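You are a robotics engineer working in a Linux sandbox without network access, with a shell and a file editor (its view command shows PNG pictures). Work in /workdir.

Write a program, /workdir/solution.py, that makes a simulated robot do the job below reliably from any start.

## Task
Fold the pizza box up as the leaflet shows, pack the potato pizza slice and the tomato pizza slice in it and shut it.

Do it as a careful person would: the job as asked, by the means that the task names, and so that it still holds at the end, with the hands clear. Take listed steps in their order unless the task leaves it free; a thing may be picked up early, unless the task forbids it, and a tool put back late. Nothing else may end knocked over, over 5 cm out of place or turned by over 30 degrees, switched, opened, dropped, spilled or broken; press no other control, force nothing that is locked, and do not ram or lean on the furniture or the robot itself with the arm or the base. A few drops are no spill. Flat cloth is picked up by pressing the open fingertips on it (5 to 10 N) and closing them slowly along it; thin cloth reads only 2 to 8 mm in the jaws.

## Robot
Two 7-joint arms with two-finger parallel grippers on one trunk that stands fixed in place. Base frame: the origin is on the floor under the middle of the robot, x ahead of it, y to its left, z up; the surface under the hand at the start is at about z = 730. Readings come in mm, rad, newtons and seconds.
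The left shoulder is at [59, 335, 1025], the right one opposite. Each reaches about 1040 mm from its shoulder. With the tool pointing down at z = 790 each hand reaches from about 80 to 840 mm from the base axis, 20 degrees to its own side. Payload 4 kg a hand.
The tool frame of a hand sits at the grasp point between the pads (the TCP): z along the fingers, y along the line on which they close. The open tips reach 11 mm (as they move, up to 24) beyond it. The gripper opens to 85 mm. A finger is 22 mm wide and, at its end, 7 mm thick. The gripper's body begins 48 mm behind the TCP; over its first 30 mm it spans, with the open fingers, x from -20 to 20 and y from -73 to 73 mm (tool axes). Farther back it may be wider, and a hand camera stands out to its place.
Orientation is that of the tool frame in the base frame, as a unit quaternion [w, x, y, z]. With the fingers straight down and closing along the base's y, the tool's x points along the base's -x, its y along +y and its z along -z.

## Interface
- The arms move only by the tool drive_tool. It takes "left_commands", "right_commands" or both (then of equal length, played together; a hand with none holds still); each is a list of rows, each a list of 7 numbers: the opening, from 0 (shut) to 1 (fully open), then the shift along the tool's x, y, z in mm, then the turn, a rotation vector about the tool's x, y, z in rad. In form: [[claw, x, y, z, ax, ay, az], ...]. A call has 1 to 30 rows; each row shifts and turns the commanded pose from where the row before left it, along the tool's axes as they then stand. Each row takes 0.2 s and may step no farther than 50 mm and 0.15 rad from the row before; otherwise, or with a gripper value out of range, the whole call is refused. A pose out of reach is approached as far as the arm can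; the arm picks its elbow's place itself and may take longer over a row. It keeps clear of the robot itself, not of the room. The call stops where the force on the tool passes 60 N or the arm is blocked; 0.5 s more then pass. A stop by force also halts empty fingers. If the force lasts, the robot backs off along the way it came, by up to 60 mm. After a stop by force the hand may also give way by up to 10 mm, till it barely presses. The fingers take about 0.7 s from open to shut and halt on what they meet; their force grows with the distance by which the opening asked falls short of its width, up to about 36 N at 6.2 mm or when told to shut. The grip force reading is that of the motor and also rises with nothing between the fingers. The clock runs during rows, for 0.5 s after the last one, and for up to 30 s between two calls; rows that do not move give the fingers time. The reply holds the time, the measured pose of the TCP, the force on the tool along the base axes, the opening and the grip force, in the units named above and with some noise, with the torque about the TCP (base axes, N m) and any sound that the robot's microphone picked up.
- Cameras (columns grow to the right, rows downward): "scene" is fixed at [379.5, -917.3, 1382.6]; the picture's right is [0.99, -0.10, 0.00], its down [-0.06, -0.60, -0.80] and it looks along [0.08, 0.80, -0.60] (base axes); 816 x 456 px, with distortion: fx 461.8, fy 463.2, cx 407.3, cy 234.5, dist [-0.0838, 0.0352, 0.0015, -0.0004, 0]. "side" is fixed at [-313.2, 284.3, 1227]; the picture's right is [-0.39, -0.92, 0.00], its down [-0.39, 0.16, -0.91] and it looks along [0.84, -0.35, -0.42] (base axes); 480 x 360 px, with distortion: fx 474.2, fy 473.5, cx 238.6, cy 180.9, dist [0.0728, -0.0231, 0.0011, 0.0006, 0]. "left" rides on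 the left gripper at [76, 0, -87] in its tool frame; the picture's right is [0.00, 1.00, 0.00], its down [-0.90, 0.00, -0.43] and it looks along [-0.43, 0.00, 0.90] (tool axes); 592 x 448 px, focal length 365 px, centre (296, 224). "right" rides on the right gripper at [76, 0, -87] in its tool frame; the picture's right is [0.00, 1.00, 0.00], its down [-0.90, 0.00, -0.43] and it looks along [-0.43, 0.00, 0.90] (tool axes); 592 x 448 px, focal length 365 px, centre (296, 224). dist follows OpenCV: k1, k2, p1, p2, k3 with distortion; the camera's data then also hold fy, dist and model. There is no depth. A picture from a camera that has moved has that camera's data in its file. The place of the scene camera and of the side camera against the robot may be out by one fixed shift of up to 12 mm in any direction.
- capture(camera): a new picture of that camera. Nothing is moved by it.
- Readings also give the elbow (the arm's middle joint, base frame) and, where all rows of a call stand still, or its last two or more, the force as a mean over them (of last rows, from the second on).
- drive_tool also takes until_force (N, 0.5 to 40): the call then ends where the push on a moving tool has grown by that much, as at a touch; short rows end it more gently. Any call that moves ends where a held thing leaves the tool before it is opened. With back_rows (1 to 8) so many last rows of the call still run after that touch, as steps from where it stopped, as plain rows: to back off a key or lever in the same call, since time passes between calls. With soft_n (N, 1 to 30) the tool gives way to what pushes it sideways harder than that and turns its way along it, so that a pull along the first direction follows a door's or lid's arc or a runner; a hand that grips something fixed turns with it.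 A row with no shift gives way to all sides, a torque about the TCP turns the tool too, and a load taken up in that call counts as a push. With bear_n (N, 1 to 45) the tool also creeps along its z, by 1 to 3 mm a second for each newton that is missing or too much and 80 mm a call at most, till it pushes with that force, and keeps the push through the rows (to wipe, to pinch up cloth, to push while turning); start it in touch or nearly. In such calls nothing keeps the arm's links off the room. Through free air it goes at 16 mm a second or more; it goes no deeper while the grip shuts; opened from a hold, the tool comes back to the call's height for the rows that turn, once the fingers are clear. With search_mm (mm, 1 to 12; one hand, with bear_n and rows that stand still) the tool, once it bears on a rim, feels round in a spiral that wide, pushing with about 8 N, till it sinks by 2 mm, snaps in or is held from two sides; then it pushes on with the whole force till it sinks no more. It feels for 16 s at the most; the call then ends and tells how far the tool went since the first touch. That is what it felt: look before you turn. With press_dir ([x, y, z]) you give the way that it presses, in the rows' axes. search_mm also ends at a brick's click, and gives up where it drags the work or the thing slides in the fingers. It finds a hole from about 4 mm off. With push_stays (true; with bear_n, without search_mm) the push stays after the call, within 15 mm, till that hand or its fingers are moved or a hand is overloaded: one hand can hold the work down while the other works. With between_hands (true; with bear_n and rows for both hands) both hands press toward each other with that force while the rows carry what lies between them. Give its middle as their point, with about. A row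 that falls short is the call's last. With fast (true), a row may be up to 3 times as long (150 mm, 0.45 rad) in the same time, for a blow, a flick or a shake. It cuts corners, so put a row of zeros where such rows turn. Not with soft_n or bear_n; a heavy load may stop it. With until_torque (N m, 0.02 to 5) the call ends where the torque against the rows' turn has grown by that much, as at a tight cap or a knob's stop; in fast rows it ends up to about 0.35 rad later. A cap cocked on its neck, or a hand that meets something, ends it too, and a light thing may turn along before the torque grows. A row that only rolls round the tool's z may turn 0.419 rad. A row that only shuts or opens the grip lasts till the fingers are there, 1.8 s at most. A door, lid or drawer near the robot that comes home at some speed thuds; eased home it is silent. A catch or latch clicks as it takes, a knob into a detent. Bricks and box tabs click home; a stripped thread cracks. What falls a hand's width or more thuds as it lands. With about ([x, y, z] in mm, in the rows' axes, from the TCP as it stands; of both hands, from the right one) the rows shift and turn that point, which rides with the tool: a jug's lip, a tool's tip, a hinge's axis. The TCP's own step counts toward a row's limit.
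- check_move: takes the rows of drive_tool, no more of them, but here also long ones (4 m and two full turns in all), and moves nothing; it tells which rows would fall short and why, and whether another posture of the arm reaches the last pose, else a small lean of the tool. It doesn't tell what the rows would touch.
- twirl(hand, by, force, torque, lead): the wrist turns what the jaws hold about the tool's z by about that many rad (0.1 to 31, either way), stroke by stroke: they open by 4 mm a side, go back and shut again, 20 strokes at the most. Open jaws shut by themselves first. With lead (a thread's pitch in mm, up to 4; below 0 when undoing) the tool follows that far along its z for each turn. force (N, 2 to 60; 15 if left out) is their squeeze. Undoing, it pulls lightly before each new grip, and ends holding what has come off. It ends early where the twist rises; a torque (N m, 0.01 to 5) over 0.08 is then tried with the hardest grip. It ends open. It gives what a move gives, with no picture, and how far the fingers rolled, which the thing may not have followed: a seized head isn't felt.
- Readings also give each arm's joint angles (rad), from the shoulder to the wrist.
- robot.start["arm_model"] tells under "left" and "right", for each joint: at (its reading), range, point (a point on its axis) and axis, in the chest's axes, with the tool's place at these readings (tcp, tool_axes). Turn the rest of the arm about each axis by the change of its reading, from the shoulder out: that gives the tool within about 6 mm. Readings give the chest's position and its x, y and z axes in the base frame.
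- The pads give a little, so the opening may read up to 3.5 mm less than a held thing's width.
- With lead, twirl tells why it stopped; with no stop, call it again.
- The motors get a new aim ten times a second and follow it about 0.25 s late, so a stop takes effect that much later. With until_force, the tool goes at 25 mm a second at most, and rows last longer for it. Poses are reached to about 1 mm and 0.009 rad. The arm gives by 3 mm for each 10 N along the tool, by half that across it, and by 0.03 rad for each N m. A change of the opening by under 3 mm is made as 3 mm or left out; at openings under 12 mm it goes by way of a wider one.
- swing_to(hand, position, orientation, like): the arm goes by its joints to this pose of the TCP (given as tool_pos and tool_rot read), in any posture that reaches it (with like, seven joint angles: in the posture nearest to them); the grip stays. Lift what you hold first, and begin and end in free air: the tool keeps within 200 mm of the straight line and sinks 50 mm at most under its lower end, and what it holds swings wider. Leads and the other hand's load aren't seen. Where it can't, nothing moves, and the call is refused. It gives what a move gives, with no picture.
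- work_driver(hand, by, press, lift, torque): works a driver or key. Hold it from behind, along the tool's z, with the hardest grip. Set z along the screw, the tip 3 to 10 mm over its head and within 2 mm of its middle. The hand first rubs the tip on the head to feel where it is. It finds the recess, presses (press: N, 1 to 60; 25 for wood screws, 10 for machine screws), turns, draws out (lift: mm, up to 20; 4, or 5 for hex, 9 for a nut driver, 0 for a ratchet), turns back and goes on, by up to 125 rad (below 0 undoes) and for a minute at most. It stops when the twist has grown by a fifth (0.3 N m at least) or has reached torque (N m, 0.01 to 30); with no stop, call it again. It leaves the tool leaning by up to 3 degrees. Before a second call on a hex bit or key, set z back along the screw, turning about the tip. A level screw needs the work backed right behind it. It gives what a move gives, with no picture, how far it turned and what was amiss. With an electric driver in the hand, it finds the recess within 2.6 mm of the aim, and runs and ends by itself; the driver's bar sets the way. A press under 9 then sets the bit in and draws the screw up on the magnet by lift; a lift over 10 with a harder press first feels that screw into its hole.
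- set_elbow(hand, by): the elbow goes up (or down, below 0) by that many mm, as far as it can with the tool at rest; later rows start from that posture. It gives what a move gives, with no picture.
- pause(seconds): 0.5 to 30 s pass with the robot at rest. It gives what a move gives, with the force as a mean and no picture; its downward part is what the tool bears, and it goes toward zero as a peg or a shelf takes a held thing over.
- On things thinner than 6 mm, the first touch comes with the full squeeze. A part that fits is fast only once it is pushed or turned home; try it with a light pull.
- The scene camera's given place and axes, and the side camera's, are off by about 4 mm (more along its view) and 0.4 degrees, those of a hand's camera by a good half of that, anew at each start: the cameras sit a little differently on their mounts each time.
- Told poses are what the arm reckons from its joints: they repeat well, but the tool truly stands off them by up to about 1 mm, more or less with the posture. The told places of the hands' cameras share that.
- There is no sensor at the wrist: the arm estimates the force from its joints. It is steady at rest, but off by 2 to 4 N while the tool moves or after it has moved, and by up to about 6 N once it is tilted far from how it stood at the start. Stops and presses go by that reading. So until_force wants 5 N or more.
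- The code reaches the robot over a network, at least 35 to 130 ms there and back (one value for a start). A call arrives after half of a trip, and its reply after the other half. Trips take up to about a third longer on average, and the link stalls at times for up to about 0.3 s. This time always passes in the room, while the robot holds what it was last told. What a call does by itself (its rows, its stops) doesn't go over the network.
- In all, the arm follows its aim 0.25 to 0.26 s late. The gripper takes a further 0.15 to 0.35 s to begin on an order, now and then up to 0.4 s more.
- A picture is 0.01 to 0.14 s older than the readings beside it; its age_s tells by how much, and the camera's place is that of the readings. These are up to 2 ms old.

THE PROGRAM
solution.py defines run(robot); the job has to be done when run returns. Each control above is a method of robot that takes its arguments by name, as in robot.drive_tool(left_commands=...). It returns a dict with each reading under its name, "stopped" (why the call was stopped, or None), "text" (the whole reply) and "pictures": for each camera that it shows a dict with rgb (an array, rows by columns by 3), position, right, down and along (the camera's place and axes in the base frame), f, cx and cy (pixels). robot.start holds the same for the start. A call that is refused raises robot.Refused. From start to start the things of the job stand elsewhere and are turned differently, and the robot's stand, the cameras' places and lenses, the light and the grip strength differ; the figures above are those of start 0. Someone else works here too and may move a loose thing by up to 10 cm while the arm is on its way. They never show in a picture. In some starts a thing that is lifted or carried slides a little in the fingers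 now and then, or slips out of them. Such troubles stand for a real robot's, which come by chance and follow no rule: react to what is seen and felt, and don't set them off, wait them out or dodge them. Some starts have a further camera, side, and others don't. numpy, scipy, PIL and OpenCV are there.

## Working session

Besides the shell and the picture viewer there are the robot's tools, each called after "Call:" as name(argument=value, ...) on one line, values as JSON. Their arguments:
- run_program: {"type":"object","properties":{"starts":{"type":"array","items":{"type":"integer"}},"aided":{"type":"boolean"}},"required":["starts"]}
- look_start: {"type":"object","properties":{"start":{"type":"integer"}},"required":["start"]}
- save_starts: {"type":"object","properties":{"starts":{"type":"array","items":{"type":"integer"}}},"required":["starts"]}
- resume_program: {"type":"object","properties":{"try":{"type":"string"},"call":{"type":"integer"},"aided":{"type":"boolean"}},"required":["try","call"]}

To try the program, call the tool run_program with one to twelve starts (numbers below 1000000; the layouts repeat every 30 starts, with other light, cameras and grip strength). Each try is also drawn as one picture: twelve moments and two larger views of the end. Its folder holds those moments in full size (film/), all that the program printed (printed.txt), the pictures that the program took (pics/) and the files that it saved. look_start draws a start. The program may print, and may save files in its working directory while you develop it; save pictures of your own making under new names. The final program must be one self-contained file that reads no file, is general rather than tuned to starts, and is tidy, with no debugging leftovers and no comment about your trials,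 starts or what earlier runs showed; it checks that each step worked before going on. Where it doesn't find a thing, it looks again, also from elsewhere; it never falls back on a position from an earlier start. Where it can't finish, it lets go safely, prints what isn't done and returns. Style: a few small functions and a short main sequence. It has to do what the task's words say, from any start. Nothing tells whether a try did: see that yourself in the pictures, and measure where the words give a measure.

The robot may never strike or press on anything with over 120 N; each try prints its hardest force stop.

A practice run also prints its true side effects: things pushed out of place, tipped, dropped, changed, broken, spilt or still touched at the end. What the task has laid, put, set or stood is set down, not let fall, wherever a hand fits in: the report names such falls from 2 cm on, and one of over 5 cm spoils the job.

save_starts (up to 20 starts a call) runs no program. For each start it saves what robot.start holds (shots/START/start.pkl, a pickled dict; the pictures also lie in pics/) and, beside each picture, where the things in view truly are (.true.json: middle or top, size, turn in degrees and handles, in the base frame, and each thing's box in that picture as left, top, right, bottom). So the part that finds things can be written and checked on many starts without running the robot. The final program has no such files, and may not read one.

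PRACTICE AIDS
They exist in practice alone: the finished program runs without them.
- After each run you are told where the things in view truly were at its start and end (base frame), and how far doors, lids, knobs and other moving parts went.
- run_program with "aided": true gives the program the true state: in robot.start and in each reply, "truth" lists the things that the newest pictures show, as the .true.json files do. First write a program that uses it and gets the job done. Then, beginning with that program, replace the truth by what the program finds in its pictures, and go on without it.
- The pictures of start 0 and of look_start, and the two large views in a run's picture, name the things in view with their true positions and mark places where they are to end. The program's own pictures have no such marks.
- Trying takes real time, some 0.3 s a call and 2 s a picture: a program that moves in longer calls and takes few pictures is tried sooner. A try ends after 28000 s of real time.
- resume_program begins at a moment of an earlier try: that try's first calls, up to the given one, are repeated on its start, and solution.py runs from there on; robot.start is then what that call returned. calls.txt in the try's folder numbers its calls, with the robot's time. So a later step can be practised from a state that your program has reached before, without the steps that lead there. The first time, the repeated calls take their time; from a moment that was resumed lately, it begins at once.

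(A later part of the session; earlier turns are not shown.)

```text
truly, at the end (base frame, mm): pizza box middle [434.0, -180.0, 731.0], turned 179.0 degrees; potato pizza slice middle [400.0, -176.0, 745.0], turned 180.0 degrees; pizza box inside top [434.0, -181.0, 733.0], turned 179.0 degrees; tomato pizza slice middle [470.0, -183.0, 745.0], turned 179.0 degrees; pizza box wall top middle [435.0, -91.0, 782.0], turned to 86.6 degrees (shut 90.0, open 0.0); pizza box front wall middle [435.0, -88.0, 757.0], turned to 89.5 degrees (shut 90.0, open 0.0); pizza box inner wall middle [435.0, -94.0, 757.0], turned to 93.8 degrees (shut 90.0, open 0.0); pizza box lid flap middle [435.0, -99.0, 755.0], turned to 83.9 degrees (shut 90.0, open 0.0); pizza box left front ear middle [493.0, -92.0, 757.0], turned to 89.6 degrees (shut 90.0, open 0.0); pizza box right front ear middle [378.0, -91.0, 757.0], turned to 89.6 degrees (shut 90.0, open 0.0); pizza box lid middle [434.0, -187.0, 779.0], turned to 94.3 degrees (shut 90.0, open 0.0); pizza box left lid wing middle [517.0, -185.0, 759.0], turned to 87.9 degrees (shut 90.0, open 0.0); pizza box right lid wing middle [351.0, -183.0, 759.0], turned to 87.9 degrees (shut 90.0, open 0.0); pizza box left side middle [521.0, -181.0, 757.0], turned to 89.6 degrees (shut 90.0, open 0.0); pizza box right side middle [347.0, -179.0, 757.0], turned to 89.6 degrees (shut 90.0, open 0.0); pizza box back wall middle [433.0, -272.0, 757.0], turned to 87.6 degrees (shut 90.0, open 0.0)
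truly, parts that move: pizza box left lid wing turns from 90 (shut) to 0 (open) degrees: 0 at the start, -0.1 to 143.5 on the way, 87.9 at the end; pizza box lid turns from 90 (shut) to 0 (open) degrees: 0 at the start, -0.3 to 94.3 on the way, 94.3 at the end; pizza box lid flap turns from 90 (shut) to 0 (open) degrees: 0 at the start, -32.9 to 108.6 on the way, 83.9 at the end; pizza box left back ear turns from 90 (shut) to 0 (open) degrees: 0 at the start, -16.3 to 162.4 on the way, 89.6 at the end; pizza box back wall turns from 90 (shut) to 0 (open) degrees: -0 at the start, -1.1 to 90.5 on the way, 87.6 at the end; pizza box right lid wing turns from 90 (shut) to 0 (open) degrees: 0 at the start, 0 to 145.1 on the way, 87.9 at the end; pizza box right back ear turns from 90 (shut) to 0 (open) degrees: 0 at the start, -17.1 to 163.4 on the way, 89.6 at the end; pizza box left side turns from 90 (shut) to 0 (open) degrees: 0 at the start, 0 to 142.4 on the way, 89.6 at the end

start 68: the program ran to its end; ended at 610 s after 282 calls; force stops 0; side effects: none; picture: runs/064_start68/film.png
truly, at the start (base frame, mm): pizza box middle [477.0, -117.0, 731.0], turned 177.0 degrees; potato pizza slice middle [441.0, 232.0, 754.0], turned -17.0 degrees; pizza box inside top [477.0, -119.0, 733.0], turned 177.0 degrees; tomato pizza slice middle [526.0, 202.0, 754.0], turned -22.0 degrees; small serving board middle [483.0, 217.0, 736.0], turned -19.0 degrees; pizza box back wall middle [471.0, -234.0, 731.0], turned to -0.0 degrees (shut 90.0, open 0.0); pizza box left back ear middle [582.0, -239.0, 731.0], turned to 0.0 degrees (shut 90.0, open 0.0); pizza box inner wall middle [486.0, 56.0, 731.0], turned to 0.0 degrees (shut 90.0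, open 0.0); pizza box left side middle [588.0, -123.0, 731.0], turned to 0.0 degrees (shut 90.0, open 0.0); pizza box lid middle [465.0, -345.0, 731.0], turned to 0.0 degrees (shut 90.0, open 0.0); pizza box right back ear middle [360.0, -228.0, 731.0], turned to 0.0 degrees (shut 90.0, open 0.0); pizza box wall top middle [484.0, 28.0, 731.0], turned to -0.0 degrees (shut 90.0, open 0.0); pizza box left lid wing middle [567.0, -354.0, 731.0], turned to 0.0 degrees (shut 90.0, open 0.0); pizza box right side middle [365.0, -111.0, 731.0], turned to 0.0 degrees (shut 90.0, open 0.0); pizza box right lid wing middle [364.0, -343.0, 731.0], turned to 0.0 degrees (shut 90.0, open 0.0); pizza box front wall middle [483.0, 0.0, 731.0], turned to -0.0 degrees (shut 90.0, open 0.0)
truly, at the end (base frame, mm): pizza box middle [440.0, -169.0, 731.0], turned 177.0 degrees; potato pizza slice middle [405.0, -171.0, 745.0], turned -3.0 degrees; pizza box inside top [440.0, -171.0, 733.0], turned 177.0 degrees; tomato pizza slice middle [475.0, -177.0, 745.0], turned -3.0 degrees; pizza box wall top middle [444.0, -81.0, 782.0], turned to 84.4 degrees (shut 90.0, open 0.0); pizza box inner wall middle [444.0, -85.0, 758.0], turned to 94.7 degrees (shut 90.0, open 0.0); pizza box front wall middle [444.0, -78.0, 757.0], turned to 89.5 degrees (shut 90.0, open 0.0); pizza box lid flap middle [444.0, -89.0, 754.0], turned to 85.2 degrees (shut 90.0, open 0.0); pizza box right front ear middle [387.0, -79.0, 757.0], turned to 89.6 degrees (shut 90.0, open 0.0); pizza box left front ear middle [502.0, -84.0, 757.0], turned to 89.6 degrees (shut 90.0, open 0.0); pizza box lid middle [440.0, -177.0, 778.0], turned to 94.6 degrees (shut 90.0, open 0.0); pizza box right lid wing middle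 [357.0, -170.0, 759.0], turned to 87.9 degrees (shut 90.0, open 0.0); pizza box left lid wing middle [523.0, -178.0, 759.0], turned to 87.9 degrees (shut 90.0, open 0.0); pizza box right side middle [354.0, -165.0, 757.0], turned to 89.6 degrees (shut 90.0, open 0.0); pizza box left side middle [527.0, -173.0, 757.0], turned to 89.6 degrees (shut 90.0, open 0.0); pizza box back wall middle [436.0, -262.0, 757.0], turned to 87.6 degrees (shut 90.0, open 0.0)
truly, parts that move: pizza box back wall turns from 90 (shut) to 0 (open) degrees: -0 at the start, -1.9 to 90.5 on the way, 87.6 at the end; pizza box left back ear turns from 90 (shut) to 0 (open) degrees: 0 at the start, -16.2 to 161.4 on the way, 89.5 at the end; pizza box inner wall turns from 90 (shut) to 0 (open) degrees: 0 at the start, 0 to 152.4 on the way, 94.7 at the end; pizza box left side turns from 90 (shut) to 0 (open) degrees: 0 at the start, 0 to 142.4 on the way, 89.6 at the end; pizza box lid turns from 90 (shut) to 0 (open) degrees: 0 at the start, -0.2 to 94.6 on the way, 94.6 at the end; pizza box right back ear turns from 90 (shut) to 0 (open) degrees: 0 at the start, -17.8 to 161.8 on the way, 89.5 at the end; pizza box wall top turns from 90 (shut) to 0 (open) degrees: -0 at the start, -0.7 to 87.3 on the way, 84.4 at the end; pizza box left lid wing turns from 90 (shut) to 0 (open) degrees: 0 at the start, -0.3 to 147.2 on the way, 87.9 at the end

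start 69: the program ran to its end; ended at 307 s after 139 calls; force stops 4, the hardest at 60 N; side effects: none; picture: runs/064_start69/film.png
truly, at the start (base frame, mm): pizza box middle [538.0, -248.0, 731.0], turned 144.0 degrees; potato pizza slice middle [588.0, 201.0, 754.0], turned -124.0 degrees; pizza box inside top [537.0, -249.0, 733.0], turned 144.0 degrees; tomato pizza slice middle [535.0, 128.0, 754.0], turned -129.0 degrees; pizza box left back ear middle [560.0, -407.0, 731.0], turned to 0.0 degrees (shut 90.0, open 0.0); pizza box back wall middle [470.0, -342.0, 731.0], turned to -0.0 degrees (shut 90.0, open 0.0); pizza box left side middle [629.0, -313.0, 731.0], turned to -0.0 degrees (shut 90.0, open 0.0); pizza box left lid wing middle [484.0, -495.0, 731.0], turned to 0.0 degrees (shut 90.0, open 0.0); small serving board middle [562.0, 164.0, 736.0], turned -126.0 degrees; pizza box lid middle [404.0, -432.0, 731.0], turned to -0.0 degrees (shut 90.0, open 0.0); pizza box right back ear middle [380.0, -276.0, 731.0], turned to 0.0 degrees (shut 90.0, open 0.0); pizza box right front ear middle [517.0, -87.0, 731.0], turned to -0.0 degrees (shut 90.0, open 0.0); pizza box right lid wing middle [320.0, -375.0, 731.0], turned to 0.0 degrees (shut 90.0, open 0.0); pizza box right side middle [448.0, -182.0, 731.0], turned to 0.0 degrees (shut 90.0, open 0.0); pizza box left front ear middle [698.0, -218.0, 731.0], turned to -0.0 degrees (shut 90.0, open 0.0); pizza box lid flap middle [341.0, -518.0, 731.0], turned to 0.0 degrees (shut 90.0, open 0.0)
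truly, at the end (base frame, mm): pizza box middle [506.0, -286.0, 731.0], turned -174.0 degrees; potato pizza slice middle [588.0, 201.0, 754.0], turned -124.0 degrees; pizza box inside top [506.0, -288.0, 733.0], turned -174.0 degrees; tomato pizza slice middle [535.0, 128.0, 754.0], turned -129.0 degrees; pizza box right front ear middle [400.0, -179.0, 755.0], turned to -0.3 degrees (shut 90.0, open 0.0); pizza box right back ear middle [423.0, -411.0, 755.0], turned to -0.3 degrees (shut 90.0, open 0.0); pizza box front wall middle [495.0, -170.0, 732.0], turned to 0.1 degrees (shut 90.0, open 0.0); pizza box back wall middle [517.0, -403.0, 731.0], turned to -0.0 degrees (shut 90.0, open 0.0); pizza box wall top middle [492.0, -142.0, 732.0], turned to -0.1 degrees (shut 90.0, open 0.0); pizza box inner wall middle [489.0, -114.0, 732.0], turned to -0.0 degrees (shut 90.0, open 0.0); pizza box right side middle [412.0, -296.0, 755.0], turned to 71.7 degrees (shut 90.0, open 0.0); pizza box lid middle [528.0, -514.0, 731.0], turned to -0.0 degrees (shut 90.0, open 0.0); pizza box left back ear middle [628.0, -391.0, 732.0], turned to 0.7 degrees (shut 90.0, open 0.0); pizza box left front ear middle [605.0, -159.0, 732.0], turned to 0.2 degrees (shut 90.0, open 0.0); pizza box left lid wing middle [630.0, -507.0, 732.0], turned to 0.2 degrees (shut 90.0, open 0.0); pizza box right lid wing middle [427.0, -527.0, 732.0], turned to 0.2 degrees (shut 90.0, open 0.0)
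truly, parts that move: pizza box left back ear turns from 90 (shut) to 0 (open) degrees: 0 at the start, 0 to 0.7 on the way, 0.7 at the end; pizza box back wall turns from 90 (shut) to 0 (open) degrees: -0 at the start, -0 to 0.2 on the way, -0 at the end; pizza box left side turns from 90 (shut) to 0 (open) degrees: -0 at the start, -0 to 1.1 on the way, 1.1 at the end; pizza box left lid wing turns from 90 (shut) to 0 (open) degrees: 0 at the start, -0.1 to 0.2 on the way, 0.2 at the end; pizza box lid turns from 90 (shut) to 0 (open) degrees: -0 at the start, -0.2 to -0 on the way, -0 at the end; pizza box right back ear turns from 90 (shut) to 0 (open) degrees: 0 at the start, -12.6 to 0.1 on the way, -0.3 at the end; pizza box right front ear turns from 90 (shut) to 0 (open) degrees: -0 at the start, -12.7 to -0 on the way, -0.3 at the end; pizza box right lid wing turns from 90 (shut) to 0 (open) degrees: 0 at the start, 0 to 0.2 on the way, 0.2 at the end
Stopped: a side is not up. Not done: fold the tray, fold the lid, pack the potato slice, pack the tomato slice, shut the box.

start 70: the program ran to its end; ended at 679 s after 292 calls; force stops 1, the hardest at 60 N; side effects: none; picture: runs/064_start70/film.png
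truly, at the start (base frame, mm): pizza box middle [380.0, -301.0, 731.0], turned 164.0 degrees; potato pizza slice middle [487.0, 15.0, 754.0], turned 141.0 degrees; pizza box inside top [380.0, -302.0, 733.0], turned 164.0 degrees; tomato pizza slice middle [419.0, 74.0, 754.0], turned 136.0 degrees; small serving board middle [453.0, 45.0, 736.0], turned 139.0 degrees; pizza box left back ear middle [456.0, -443.0, 731.0], turned to 0.0 degrees (shut 90.0, open 0.0); pizza box left side middle [488.0, -331.0, 731.0], turned to 0.0 degrees (shut 90.0, open 0.0); pizza box back wall middle [349.0, -413.0, 731.0], turned to -0.0 degrees (shut 90.0, open 0.0); pizza box inner wall middle [428.0, -134.0, 731.0], turned to 0.0 degrees (shut 90.0, open 0.0); pizza box wall top middle [420.0, -161.0, 731.0], turned to -0.0 degrees (shut 90.0, open 0.0); pizza box right front ear middle [305.0, -157.0, 731.0], turned to -0.0 degrees (shut 90.0, open 0.0); pizza box leaflet middle [702.0, -332.0, 863.0], turned -104.0 degrees; pizza box left lid wing middle [415.0, -551.0, 731.0], turned to 0.0 degrees (shut 90.0, open 0.0); pizza box front wall middle [412.0, -188.0, 731.0], turned to -0.0 degrees (shut 90.0, open 0.0); pizza box lid middle [318.0, -520.0, 731.0], turned to 0.0 degrees (shut 90.0, open 0.0); pizza box left front ear middle [520.0, -218.0, 731.0], turned to -0.0 degrees (shut 90.0, open 0.0)
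truly, at the end (base frame, mm): pizza box middle [370.0, -319.0, 731.0], turned 176.0 degrees; potato pizza slice middle [335.0, -323.0, 745.0], turned 176.0 degrees; pizza box inside top [370.0, -320.0, 733.0], turned 176.0 degrees; tomato pizza slice middle [405.0, -325.0, 745.0], turned 176.0 degrees; pizza box wall top middle [376.0, -231.0, 782.0], turned to 87.9 degrees (shut 90.0, open 0.0); pizza box front wall middle [377.0, -227.0, 757.0], turned to 89.5 degrees (shut 90.0, open 0.0); pizza box inner wall middle [376.0, -234.0, 757.0], turned to 92.6 degrees (shut 90.0, open 0.0); pizza box lid flap middle [376.0, -238.0, 754.0], turned to 83.6 degrees (shut 90.0, open 0.0); pizza box left front ear middle [434.0, -235.0, 757.0], turned to 89.6 degrees (shut 90.0, open 0.0); pizza box right front ear middle [319.0, -226.0, 757.0], turned to 89.6 degrees (shut 90.0, open 0.0); pizza box lid middle [369.0, -326.0, 778.0], turned to 94.6 degrees (shut 90.0, open 0.0); pizza box left lid wing middle [452.0, -330.0, 759.0], turned to 87.9 degrees (shut 90.0, open 0.0); pizza box left side middle [456.0, -325.0, 757.0], turned to 89.6 degrees (shut 90.0, open 0.0); pizza box right lid wing middle [287.0, -317.0, 759.0], turned to 87.9 degrees (shut 90.0, open 0.0); pizza box right side middle [283.0, -312.0, 757.0], turned to 89.6 degrees (shut 90.0, open 0.0); pizza box back wall middle [363.0, -411.0, 757.0], turned to 87.6 degrees (shut 90.0, open 0.0)
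truly, parts that move: pizza box left back ear turns from 90 (shut) to 0 (open) degrees: 0 at the start, -16.4 to 166.4 on the way, 89.6 at the end; pizza box left side turns from 90 (shut) to 0 (open) degrees: 0 at the start, 0 to 142.5 on the way, 89.6 at the end; pizza box back wall turns from 90 (shut) to 0 (open) degrees: -0 at the start, -1.3 to 90.6 on the way, 87.6 at the end; pizza box inner wall turns from 90 (shut) to 0 (open) degrees: 0 at the start, 0 to 153 on the way, 92.6 at the end; pizza box wall top turns from 90 (shut) to 0 (open) degrees: -0 at the start, -0.9 to 91.4 on the way, 87.9 at the end; pizza box right front ear turns from 90 (shut) to 0 (open) degrees: -0 at the start, -18.5 to 162.1 on the way, 89.6 at the end; pizza box left lid wing turns from 90 (shut) to 0 (open) degrees: 0 at the start, 0 to 143.4 on the way, 87.9 at the end; pizza box front wall turns from 90 (shut) to 0 (open) degrees: -0 at the start, -0.3 to 90.9 on the way, 89.5 at the end

start 72: the program ran to its end; ended at 643 s after 285 calls; force stops 1, the hardest at 60 N; side effects: none; picture: runs/064_start72/film.png
truly, at the start (base frame, mm): pizza box middle [425.0, -170.0, 731.0], turned 174.0 degrees; potato pizza slice middle [445.0, 90.0, 754.0], turned 99.0 degrees; pizza box inside top [425.0, -172.0, 733.0], turned 174.0 degrees; tomato pizza slice middle [433.0, 179.0, 754.0], turned 94.0 degrees; pizza box leaflet middle [696.0, -245.0, 863.0], turned -82.0 degrees; pizza box left back ear middle [525.0, -297.0, 731.0], turned to 0.0 degrees (shut 90.0, open 0.0); pizza box left side middle [536.0, -181.0, 731.0], turned to 0.0 degrees (shut 90.0, open 0.0); pizza box back wall middle [414.0, -287.0, 731.0], turned to -0.0 degrees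 (shut 90.0, open 0.0); pizza box left lid wing middle [503.0, -411.0, 731.0], turned to 0.0 degrees (shut 90.0, open 0.0); small serving board middle [439.0, 135.0, 736.0], turned 97.0 degrees; pizza box left front ear middle [548.0, -65.0, 731.0], turned to -0.0 degrees (shut 90.0, open 0.0); pizza box lid middle [403.0, -398.0, 731.0], turned to 0.0 degrees (shut 90.0, open 0.0); pizza box inner wall middle [442.0, 2.0, 731.0], turned to 0.0 degrees (shut 90.0, open 0.0); pizza box wall top middle [440.0, -26.0, 731.0], turned to -0.0 degrees (shut 90.0, open 0.0); pizza box front wall middle [437.0, -54.0, 731.0], turned to -0.0 degrees (shut 90.0, open 0.0); pizza box right back ear middle [303.0, -275.0, 731.0], turned to 0.0 degrees (shut 90.0, open 0.0)
truly, at the end (base frame, mm): pizza box middle [427.0, -230.0, 731.0], turned 177.0 degrees; potato pizza slice middle [390.0, -233.0, 745.0], turned 177.0 degrees; pizza box inside top [427.0, -232.0, 733.0], turned 177.0 degrees; tomato pizza slice middle [462.0, -236.0, 745.0], turned 177.0 degrees; pizza box wall top middle [431.0, -142.0, 782.0], turned to 86.1 degrees (shut 90.0, open 0.0); pizza box inner wall middle [431.0, -145.0, 757.0], turned to 94.3 degrees (shut 90.0, open 0.0); pizza box front wall middle [432.0, -138.0, 757.0], turned to 89.5 degrees (shut 90.0, open 0.0); pizza box lid flap middle [431.0, -149.0, 755.0], turned to 83.9 degrees (shut 90.0, open 0.0); pizza box left front ear middle [489.0, -145.0, 757.0], turned to 89.6 degrees (shut 90.0, open 0.0); pizza box right front ear middle [374.0, -139.0, 757.0], turned to 89.6 degrees (shut 90.0, open 0.0); pizza box lid middle [426.0, -237.0, 779.0], turned to 94.3 degrees (shut 90.0, open 0.0); pizza box left lid wing middle [509.0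, -239.0, 759.0], turned to 87.9 degrees (shut 90.0, open 0.0); pizza box right lid wing middle [344.0, -230.0, 759.0], turned to 87.9 degrees (shut 90.0, open 0.0); pizza box left side middle [513.0, -235.0, 757.0], turned to 89.6 degrees (shut 90.0, open 0.0); pizza box right side middle [340.0, -225.0, 757.0], turned to 89.6 degrees (shut 90.0, open 0.0); pizza box back wall middle [422.0, -323.0, 757.0], turned to 87.6 degrees (shut 90.0, open 0.0)
truly, parts that move: pizza box left back ear turns from 90 (shut) to 0 (open) degrees: 0 at the start, -18.6 to 161.3 on the way, 89.6 at the end; pizza box left side turns from 90 (shut) to 0 (open) degrees: 0 at the start, 0 to 143.5 on the way, 89.6 at the end; pizza box back wall turns from 90 (shut) to 0 (open) degrees: -0 at the start, -1.5 to 90.6 on the way, 87.6 at the end; pizza box left lid wing turns from 90 (shut) to 0 (open) degrees: 0 at the start, 0 to 142.6 on the way, 87.9 at the end; pizza box left front ear turns from 90 (shut) to 0 (open) degrees: -0 at the start, -18.7 to 159.3 on the way, 89.6 at the end; pizza box lid turns from 90 (shut) to 0 (open) degrees: 0 at the start, -0.2 to 94.3 on the way, 94.3 at the end; pizza box inner wall turns from 90 (shut) to 0 (open) degrees: 0 at the start, 0 to 150.4 on the way, 94.3 at the end; pizza box wall top turns from 90 (shut) to 0 (open) degrees: -0 at the start, -0.9 to 89.7 on the way, 86.1 at the end

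start 73: the program ran to its end; ended at 570 s after 267 calls; force stops 0; side effects: none; picture: runs/064_start73/film.png
truly, at the start (base frame, mm): pizza box middle [381.0, -224.0, 731.0], turned 169.0 degrees; potato pizza slice middle [368.0, 209.0, 754.0], turned 169.0 degrees; pizza box inside top [381.0, -226.0, 733.0], turned 169.0 degrees; tomato pizza slice middle [280.0, 229.0, 754.0], turned 164.0 degrees; pizza box left side middle [491.0, -245.0, 731.0], turned to 0.0 degrees (shut 90.0, open 0.0); pizza box leaflet middle [726.0, -170.0, 863.0], turned -96.0 degrees; pizza box left back ear middle [469.0, -359.0, 731.0], turned to 0.0 degrees (shut 90.0, open 0.0); pizza box left front ear middle [512.0, -129.0, 731.0], turned to -0.0 degrees (shut 90.0, open 0.0); pizza box back wall middle [359.0, -339.0, 731.0], turned to -0.0 degrees (shut 90.0, open 0.0); pizza box inner wall middle [413.0, -54.0, 731.0], turned to 0.0 degrees (shut 90.0, open 0.0); pizza box front wall middle [403.0, -109.0, 731.0], turned to -0.0 degrees (shut 90.0, open 0.0); pizza box wall top middle [408.0, -81.0, 731.0], turned to -0.0 degrees (shut 90.0, open 0.0); small serving board middle [324.0, 219.0, 736.0], turned 167.0 degrees; pizza box right side middle [271.0, -203.0, 731.0], turned to 0.0 degrees (shut 90.0, open 0.0); pizza box left lid wing middle [438.0, -470.0, 731.0], turned to 0.0 degrees (shut 90.0, open 0.0); pizza box right front ear middle [293.0, -88.0, 731.0], turned to -0.0 degrees (shut 90.0, open 0.0)
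truly, at the end (base frame, mm): pizza box middle [435.0, -236.0, 731.0], turned 174.0 degrees; potato pizza slice middle [400.0, -237.0, 745.0], turned 172.0 degrees; pizza box inside top [435.0, -237.0, 733.0], turned 174.0 degrees; tomato pizza slice middle [470.0, -243.0, 745.0], turned 174.0 degrees; pizza box wall top middle [445.0, -148.0, 782.0], turned to 85.7 degrees (shut 90.0, open 0.0); pizza box front wall middle [445.0, -144.0, 757.0], turned to 89.5 degrees (shut 90.0, open 0.0); pizza box inner wall middle [444.0, -151.0, 757.0], turned to 94.5 degrees (shut 90.0, open 0.0); pizza box lid flap middle [444.0, -156.0, 755.0], turned to 84.3 degrees (shut 90.0, open 0.0); pizza box left front ear middle [502.0, -154.0, 757.0], turned to 89.6 degrees (shut 90.0, open 0.0); pizza box right front ear middle [388.0, -141.0, 757.0], turned to 89.6 degrees (shut 90.0, open 0.0); pizza box lid middle [434.0, -243.0, 779.0], turned to 94.3 degrees (shut 90.0, open 0.0); pizza box left lid wing middle [517.0, -249.0, 759.0], turned to 87.9 degrees (shut 90.0, open 0.0); pizza box right lid wing middle [352.0, -231.0, 759.0], turned to 87.9 degrees (shut 90.0, open 0.0); pizza box left side middle [521.0, -245.0, 757.0], turned to 89.6 degrees (shut 90.0, open 0.0); pizza box right side middle [349.0, -226.0, 757.0], turned to 89.6 degrees (shut 90.0, open 0.0); pizza box back wall middle [425.0, -328.0, 757.0], turned to 87.6 degrees (shut 90.0, open 0.0)
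truly, parts that move: pizza box left side turns from 90 (shut) to 0 (open) degrees: 0 at the start, 0 to 143 on the way, 89.6 at the end; pizza box left back ear turns from 90 (shut) to 0 (open) degrees: 0 at the start, -17.5 to 161.2 on the way, 89.6 at the end; pizza box left front ear turns from 90 (shut) to 0 (open) degrees: -0 at the start, -17.5 to 160.3 on the way, 89.6 at the end; pizza box back wall turns from 90 (shut) to 0 (open) degrees: -0 at the start, -1.4 to 90.6 on the way, 87.6 at the end; pizza box inner wall turns from 90 (shut) to 0 (open) degrees: 0 at the start, 0 to 150.5 on the way, 94.5 at the end; pizza box front wall turns from 90 (shut) to 0 (open) degrees: -0 at the start, -0.2 to 90.7 on the way, 89.5 at the end; pizza box wall top turns from 90 (shut) to 0 (open) degrees: -0 at the start, -1.3 to 90.7 on the way, 85.7 at the end; pizza box right side turns from 90 (shut) to 0 (open) degrees: 0 at the start, 0 to 143.5 on the way, 89.6 at the end

start 74: the program ran to its end; ended at 613 s after 280 calls; force stops 0; side effects: none; picture: runs/064_start74/film.png
truly, at the start (base frame, mm): pizza box middle [449.0, -344.0, 731.0], turned 168.0 degrees; potato pizza slice middle [447.0, 23.0, 754.0], turned 51.0 degrees; pizza box inside top [449.0, -346.0, 733.0], turned 168.0 degrees; tomato pizza slice middle [506.0, 91.0, 754.0], turned 46.0 degrees; pizza box left lid wing middle [500.0, -592.0, 731.0], turned to 0.0 degrees (shut 90.0, open 0.0); small serving board middle [476.0, 57.0, 736.0], turned 49.0 degrees; pizza box lid middle [401.0, -567.0, 731.0], turned to 0.0 degrees (shut 90.0, open 0.0); pizza box left back ear middle [534.0, -481.0, 731.0], turned to 0.0 degrees (shut 90.0, open 0.0);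 pizza box back wall middle [425.0, -458.0, 731.0], turned to -0.0 degrees (shut 90.0, open 0.0); pizza box lid flap middle [379.0, -672.0, 731.0], turned to 0.0 degrees (shut 90.0, open 0.0); pizza box right front ear middle [364.0, -206.0, 731.0], turned to -0.0 degrees (shut 90.0, open 0.0); pizza box inner wall middle [485.0, -175.0, 731.0], turned to 0.0 degrees (shut 90.0, open 0.0); pizza box right lid wing middle [301.0, -549.0, 731.0], turned to 0.0 degrees (shut 90.0, open 0.0); pizza box wall top middle [479.0, -202.0, 731.0], turned to -0.0 degrees (shut 90.0, open 0.0); pizza box left side middle [558.0, -367.0, 731.0], turned to 0.0 degrees (shut 90.0, open 0.0); pizza box front wall middle [473.0, -230.0, 731.0], turned to -0.0 degrees (shut 90.0, open 0.0)
truly, at the end (base frame, mm): pizza box middle [416.0, -248.0, 731.0], turned 175.0 degrees; potato pizza slice middle [381.0, -245.0, 745.0], turned 175.0 degrees; pizza box inside top [416.0, -250.0, 733.0], turned 175.0 degrees; tomato pizza slice middle [451.0, -253.0, 745.0], turned 175.0 degrees; pizza box wall top middle [424.0, -160.0, 782.0], turned to 86.7 degrees (shut 90.0, open 0.0); pizza box front wall middle [425.0, -157.0, 757.0], turned to 89.5 degrees (shut 90.0, open 0.0); pizza box inner wall middle [424.0, -164.0, 757.0], turned to 93.3 degrees (shut 90.0, open 0.0); pizza box lid flap middle [424.0, -168.0, 755.0], turned to 84.5 degrees (shut 90.0, open 0.0); pizza box left front ear middle [481.0, -166.0, 757.0], turned to 89.6 degrees (shut 90.0, open 0.0); pizza box right front ear middle [367.0, -155.0, 757.0], turned to 89.6 degrees (shut 90.0, open 0.0); pizza box lid middle [415.0, -255.0, 779.0], turned to 94.3 degrees (shut 90.0, open 0.0); pizza box left lid wing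 middle [498.0, -261.0, 759.0], turned to 87.9 degrees (shut 90.0, open 0.0); pizza box right lid wing middle [333.0, -245.0, 759.0], turned to 87.9 degrees (shut 90.0, open 0.0); pizza box left side middle [502.0, -257.0, 757.0], turned to 89.6 degrees (shut 90.0, open 0.0); pizza box right side middle [330.0, -240.0, 757.0], turned to 89.6 degrees (shut 90.0, open 0.0); pizza box back wall middle [407.0, -340.0, 757.0], turned to 87.6 degrees (shut 90.0, open 0.0)
truly, parts that move: pizza box left lid wing turns from 90 (shut) to 0 (open) degrees: 0 at the start, 0 to 146.2 on the way, 87.9 at the end; pizza box lid turns from 90 (shut) to 0 (open) degrees: 0 at the start, -0.2 to 94.3 on the way, 94.3 at the end; pizza box left back ear turns from 90 (shut) to 0 (open) degrees: 0 at the start, -17.8 to 162.1 on the way, 89.5 at the end; pizza box back wall turns from 90 (shut) to 0 (open) degrees: -0 at the start, -1.5 to 90.5 on the way, 87.6 at the end; pizza box lid flap turns from 90 (shut) to 0 (open) degrees: 0 at the start, -44.1 to 107.4 on the way, 84.5 at the end; pizza box right front ear turns from 90 (shut) to 0 (open) degrees: -0 at the start, -17.3 to 159.5 on the way, 89.6 at the end; pizza box inner wall turns from 90 (shut) to 0 (open) degrees: 0 at the start, 0 to 149.1 on the way, 93.3 at the end; pizza box right lid wing turns from 90 (shut) to 0 (open) degrees: 0 at the start, 0 to 145.7 on the way, 87.9 at the end
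```

```bash
cd /workdir && ls && ./sm 064 | cut -c1-900
```

```text
build
core.py
dev.py
dry.py
dv.py
ik.py
layouts.py
lg
lib0.py
lib1.py
main0.py
main1.py
mont.py
pics
reach_main.py
rect.py
rep.py
runs
shots
sm
solution.py
src
start0
steps1.py
steps1_v39.py
t.py
t1.py
t10.py
t11.py
t2.py
t3.py
t4.py
t5.py
t6.py
t7.py
t8.py
t9.py
truth.py
tv.py
v
x1.py
x2.py
x3.py
x4.py
x5.py
## runs/064_start60 
sweeps slide <23> slide <31> slide <39> <48> raise_s lift_wa pry lift_wa <63> raise_s lift_wa pry lift_wa <80> fold_ea <92> fold_ea <104> crease_ lift_wa pry lift_wa crease_ <123> raise_f roll_in seat_ta (click, click) <153> slide <161> raise_b pry raise_b <179> fold_wi <192> fold_wi J7 <205> fold_fl <217> f0.68:7,-1,4,0 pick f0.50:4,-1,-2,0 set_dow <236> f0.55:2,-0,-5,0 f0.46:4,-0,4,-1 pick f0.60:1,-1,-2,-1 set_dow <257> f0.68:0,-0,-5,-3 lower_l tuck_fl !h !h shut_li <283> {1,1,-0 lid=85/95 flap=69/85} 
END s-=90 s+=90 e--=90 e+-=90 e-+=90 e++=90 front=89 top=88 inner=92 back=88 lid=95 w-=88 w+=88 flap=85
## runs/064_start61 
sweeps slide <23> slide <31> <40> raise_s lift_wa pry lift_wa <55> raise_s lift_wa pry lift_wa <72> fold_ea <84> fold_ea <96> crease_ lift_wa pry lift_wa crease_ <115> raise_f roll_in seat_ta (click, click) <144> slide <152> raise_b pry raise_b <170> fold_wi <183> fold_wi J7 <196> fold_fl <208> f0.76:-1,1,-2,2 pick f0.52:-1,1,-2,2 set_dow <227> f0.55:-1,0,-5,3 f0.62:1,1,-2,1 pick f0.64:1,1,-2,1 !h set_dow <249> f0.67:-1,-0,-5,0 lower_l tuck_fl !h !h !h shut_li <276> {1,1,-0 flap=67/85} 
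END s-=90 s+=90 e--=90 e+-=90 e-+=90 e++=90 front=89 top=87 inner=92 back=88 lid=94 w-=88 w+=88 flap=85
## runs/064_start63 
sweeps slide <23> slide <31> <40> raise_s lift_wa pry lift_wa <55> !!stopped in row 7 (left hand): the force on the tool passed its limit at 60 N (the readings are from after raise_s lift_wa pry lift_wa <72> raise_s lift_wa !!stopped in row 9 (left hand): the force on the tool passed its limit at 60 N (the readings are from after pry back_of <85> raise_s lift_wa pry lift_wa <102> fold_ea <114> fold_ea <126> crease_ lift_wa pry lift_wa crease_ <145> raise_f roll_in seat_ta (click, click) <173> slide <181> slide <189> raise_b pry raise_b <207> fold_wi <220> fold_wi <233> fold_fl <245> f0.75:-1,-3,-2,1 pick f0.62:-1,-3,-2,1 set_dow <264> f0.81:-2,-2,-5,0 f0.62:-0,-1,-2,0 pick f0.75:0,1,-2,0 set_dow <285> f0.73:-1,-1,1,1 lower_l tuck_fl !h shut_li <311> 
END s-=90 s+=90 e--=90 e+-=90 e-+=90 e++=90 front=90 top=87 inner=93 back=88 lid=94 w-=88 w+=88 flap=84
## runs/064_start64 
sweeps slide <23> slide <31> slide <39> <48> raise_s lift_wa pry lift_wa <63> raise_s lift_wa !!stopped in row 9 (left hand): the force on the tool passed its limit at 60 N (the readings are from after pry back_of <76> !!stopped in row 6 (left hand): the force on the tool passed its limit at 60 N (the readings are from after raise_s lift_wa pry lift_wa <93> raise_s lift_wa pry lift_wa <110> fold_ea <122> fold_ea <134> crease_ lift_wa pry lift_wa crease_ <153> raise_f roll_in !h seat_ta (click, click) <184> slide <192> raise_b pry raise_b <210> fold_wi <223> fold_wi <236> fold_fl <248> f0.79:1,-2,-2,-1 pick f0.59:1,-2,-2,-1 !h !h set_dow <269> f0.61:-0,-1,-5,0 f0.60:0,1,-2,1 pick f0.61:0,1,-2,1 !h set_dow <288> f0.67:-1,0,-5,2 lower_l tuck_fl !h shut_li <313> {0,-1,-1 lid=84/95 flap=68/85}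 
END s-=90 s+=90 e--=90 e+-=90 e-+=90 e++=90 front=89 top=88 inner=92 back=88 lid=95 w-=88 w+=88 flap=85
## runs/064_start66 Stopped: a slice is nowhere to be seen. Not done: pack the tomato slice, shut the box.
sweeps slide <23> <32> raise_s lift_wa pry lift_wa <47> !!stopped in row 6 (left hand): the force on the tool passed its limit at 60 N (the readings are from after raise_s lift_wa pry lift_wa <64> raise_s lift_wa pry lift_wa <81> fold_ea <93> fold_ea <105> crease_ lift_wa pry lift_wa crease_ <124> raise_f !h roll_in seat_ta (click, click) <155> slide <163> raise_b pry raise_b <181> fold_wi <194> fold_wi <207> fold_fl <219> f0.79:-1,-1,-2,1 pick f0.68:0,0,-2,1 set_dow <238> f0.62:2,0,-5,0 f0.81:-2,-1,-2,0 pick f0.79:-2,-1,-2,0 !h <253> f0.26:-279,-93,-47,60:TILT:26 sweeps f0.27:-279,-93,-47,60:TILT:26 f0.27:-279,-93,-47,60:TILT:26 f0.28:-279,-93,-47,60:TILT:26 back_of 
END s-=89 s+=89 e--=90 e+-=90 e-+=90 e++=89 front=89 top=89 inner=90 back=27 lid=14 w-=87 w+=87 flap=59
## runs/064_start67 
sweeps slide <23> slide <31> slide <39> <48> raise_s lift_wa pry lift_wa <63> !!stopped in row 6 (left hand): the force on the tool passed its limit at 60 N (the readings are from after raise_s lift_wa pry lift_wa <80> raise_s lift_wa !!stopped in row 9 (left hand): the force on the tool passed its limit at 60 N (the readings are from after pry back_of <93> raise_s lift_wa pry lift_wa <110> fold_ea !h <123> fold_ea !h <136> crease_ lift_wa pry lift_wa crease_ <155> raise_f roll_in seat_ta !h (click, click) <184> slide <192> slide <200> raise_b pry raise_b <218> fold_wi <231> fold_wi <244> fold_fl <256> f0.61:4,-2,-8,-1 pick f0.54:6,-1,-8,-1 set_dow <275> f0.59:5,-2,-5,0 f0.61:3,-0,-8,1 pick f0.74:1,-1,-2,1 !h set_dow <297> f0.67:3,0,-5,1 lower_l tuck_fl !h !h !h shut_li <324>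 
END s-=90 s+=90 e--=90 e+-=90 e-+=90 e++=90 front=90 top=87 inner=94 back=88 lid=94 w-=88 w+=88 flap=84
## runs/064_start68 
sweeps slide <23> <32> raise_s lift_wa pry lift_wa <47> raise_s lift_wa pry lift_wa <64> fold_ea <76> fold_ea <88> crease_ lift_wa pry lift_wa crease_ <107> raise_f roll_in seat_ta (click, click) <137> slide <145> slide <153> raise_b pry raise_b <171> fold_wi <184> fold_wi <197> fold_fl <209> f0.67:-2,-2,-2,-1 pick f0.58:-2,-2,-2,-1 set_dow <228> f0.60:-2,-0,1,0 f0.54:2,1,-2,1 pick f0.45:0,-1,-2,2 <237> f0.50:2,-0,-2,-1 pick f0.66:0,-1,-2,2 set_dow <256> f0.76:-1,-1,-5,3 lower_l tuck_fl !h shut_li <282> {0,-1,-1 lid=85/95 flap=68/85} 
END s-=90 s+=90 e--=90 e+-=90 e-+=90 e++=90 front=90 top=84 inner=95 back=88 lid=95 w-=88 w+=88 flap=85
## runs/064_start69 Stopped: a side is not up. Not done: fold the tray, fold the lid, pack the potato slice, pack the tomato slice, shut the box.
sweeps slide sweeps <41> slide <49> slide <57> <66> raise_s lift_wa pry lift_wa <81> raise_s lift_wa !!stopped in row 9 (left hand): the force on the tool passed its limit at 60 N (the readings are from after pry back_of <94> !!stopped in row 7 (left hand): the force on the tool passed its limit at 60 N (the readings are from after raise_s lift_wa pry lift_wa <111> raise_s lift_wa !!stopped in row 9 (left hand): the force on the tool passed its limit at 60 N (the readings are from after pry back_of <124> raise_s lift_wa !!stopped in row 9 (left hand): the force on the tool passed its limit at 60 N (the readings are from after pry back_of <137> back_of 
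END s-=1 s+=72 e--=0 e+-=-0 e-+=1 e++=-0 front=0 top=-0 inner=-0 back=-0 lid=-0 w-=0 w+=0 flap=0
## runs/064_start70 
sweeps slide <23> slide <31> <40> raise_s lift_wa pry lift_wa <55> !!stopped in row 7 (left hand): the force on the tool passed its limit at 60 N (the readings are from after raise_s lift_wa pry lift_wa <72> raise_s lift_wa pry lift_wa <89> fold_ea <101> fold_ea <113> crease_ lift_wa pry lift_wa crease_ <132> raise_f roll_in seat_ta (click, click) <160> slide <168> raise_b pry raise_b <186> fold_wi <199> fold_wi J7 <212> fold_fl <224> f0.80:-3,-1,-2,0 pick f0.66:-3,-1,-2,0 !h set_dow <244> f0.64:-2,-1,-5,-2 f0.48:-1,1,-2,-1 pick f0.54:-1,1,-2,-1 set_dow <265> f0.67:1,2,-5,-2 lower_l tuck_fl !h !h shut_li <292> 
END s-=90 s+=90 e--=90 e+-=90 e-+=90 e++=90 front=90 top=88 inner=93 back=88 lid=95 w-=88 w+=88 flap=84
## runs/064_start72 
sweeps slide <23> slide <31> <40> raise_s lift_wa pry lift_wa <55> raise_s lift_wa !!stopped in row 9 (left hand): the force on the tool passed its limit at 60 N (the readings are from after pry back_of <68> raise_s lift_wa pry lift_wa <85> fold_ea <97> fold_ea <109> crease_ lift_wa pry lift_wa crease_ <128> raise_f roll_in seat_ta (click, click) <156> slide <164> raise_b pry raise_b <182> fold_wi <195> fold_wi <208> fold_fl <219> f0.82:1,-2,-2,0 pick f0.66:-1,-2,-2,0 set_dow <238> f0.70:0,-3,-5,0 f0.67:-1,-1,-2,-1 pick f0.79:-1,-1,-2,-1 set_dow <259> f0.73:0,-2,-5,0 lower_l tuck_fl shut_li !h <285> {-0,-1,0 lid=80/94 flap=59/84} 
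END s-=90 s+=90 e--=90 e+-=90 e-+=90 e++=90 front=90 top=86 inner=94 back=88 lid=94 w-=88 w+=88 flap=84
## runs/064_start73 
sweeps slide <23> slide <31> <40> raise_s lift_wa pry lift_wa <55> raise_s lift_wa pry lift_wa <72> fold_ea <84> fold_ea <96> crease_ lift_wa pry lift_wa crease_ <115> raise_f roll_in seat_ta (click, click) <145> raise_b pry raise_b <163> fold_wi <176> fold_wi J7 <189> fold_fl <200> f0.71:-1,-0,-2,2 pick f0.59:-1,-0,-2,2 set_dow <219> f0.69:1,1,-5,2 f0.41:-3,1,4,1 pick f0.67:-2,2,-2,1 set_dow !h <240> f0.72:1,2,-5,0 lower_l tuck_fl !h shut_li !h <267> 
END s-=90 s+=90 e--=90 e+-=90 e-+=90 e++=90 front=90 top=86 inner=94 back=88 lid=94 w-=88 w+=88 flap=84
## runs/064_start74 
sweeps slide <23> slide <31> <40> raise_s lift_wa pry lift_wa <55> raise_s lift_wa pry lift_wa <72> fold_ea <84> fold_ea <96> crease_ lift_wa pry lift_wa crease_ <115> raise_f roll_in seat_ta (click, click) <145> slide <153> slide <161> raise_b pry raise_b <179> fold_wi <192> fold_wi J7 <205> fold_fl <217> f0.61:4,-3,-8,0 pick f0.54:1,-3,-2,0 set_dow <236> f0.52:0,-4,-5,-1 f0.69:-1,1,-2,-1 pick f0.65:1,-1,-2,-1 set_dow <257> f0.68:2,-1,-5,-1 lower_l tuck_fl shut_li <280> 
END s-=90 s+=90 e--=90 e+-=90 e-+=90 e++=90 front=90 top=87 inner=93 back=88 lid=94 w-=88 w+=88 flap=84
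```

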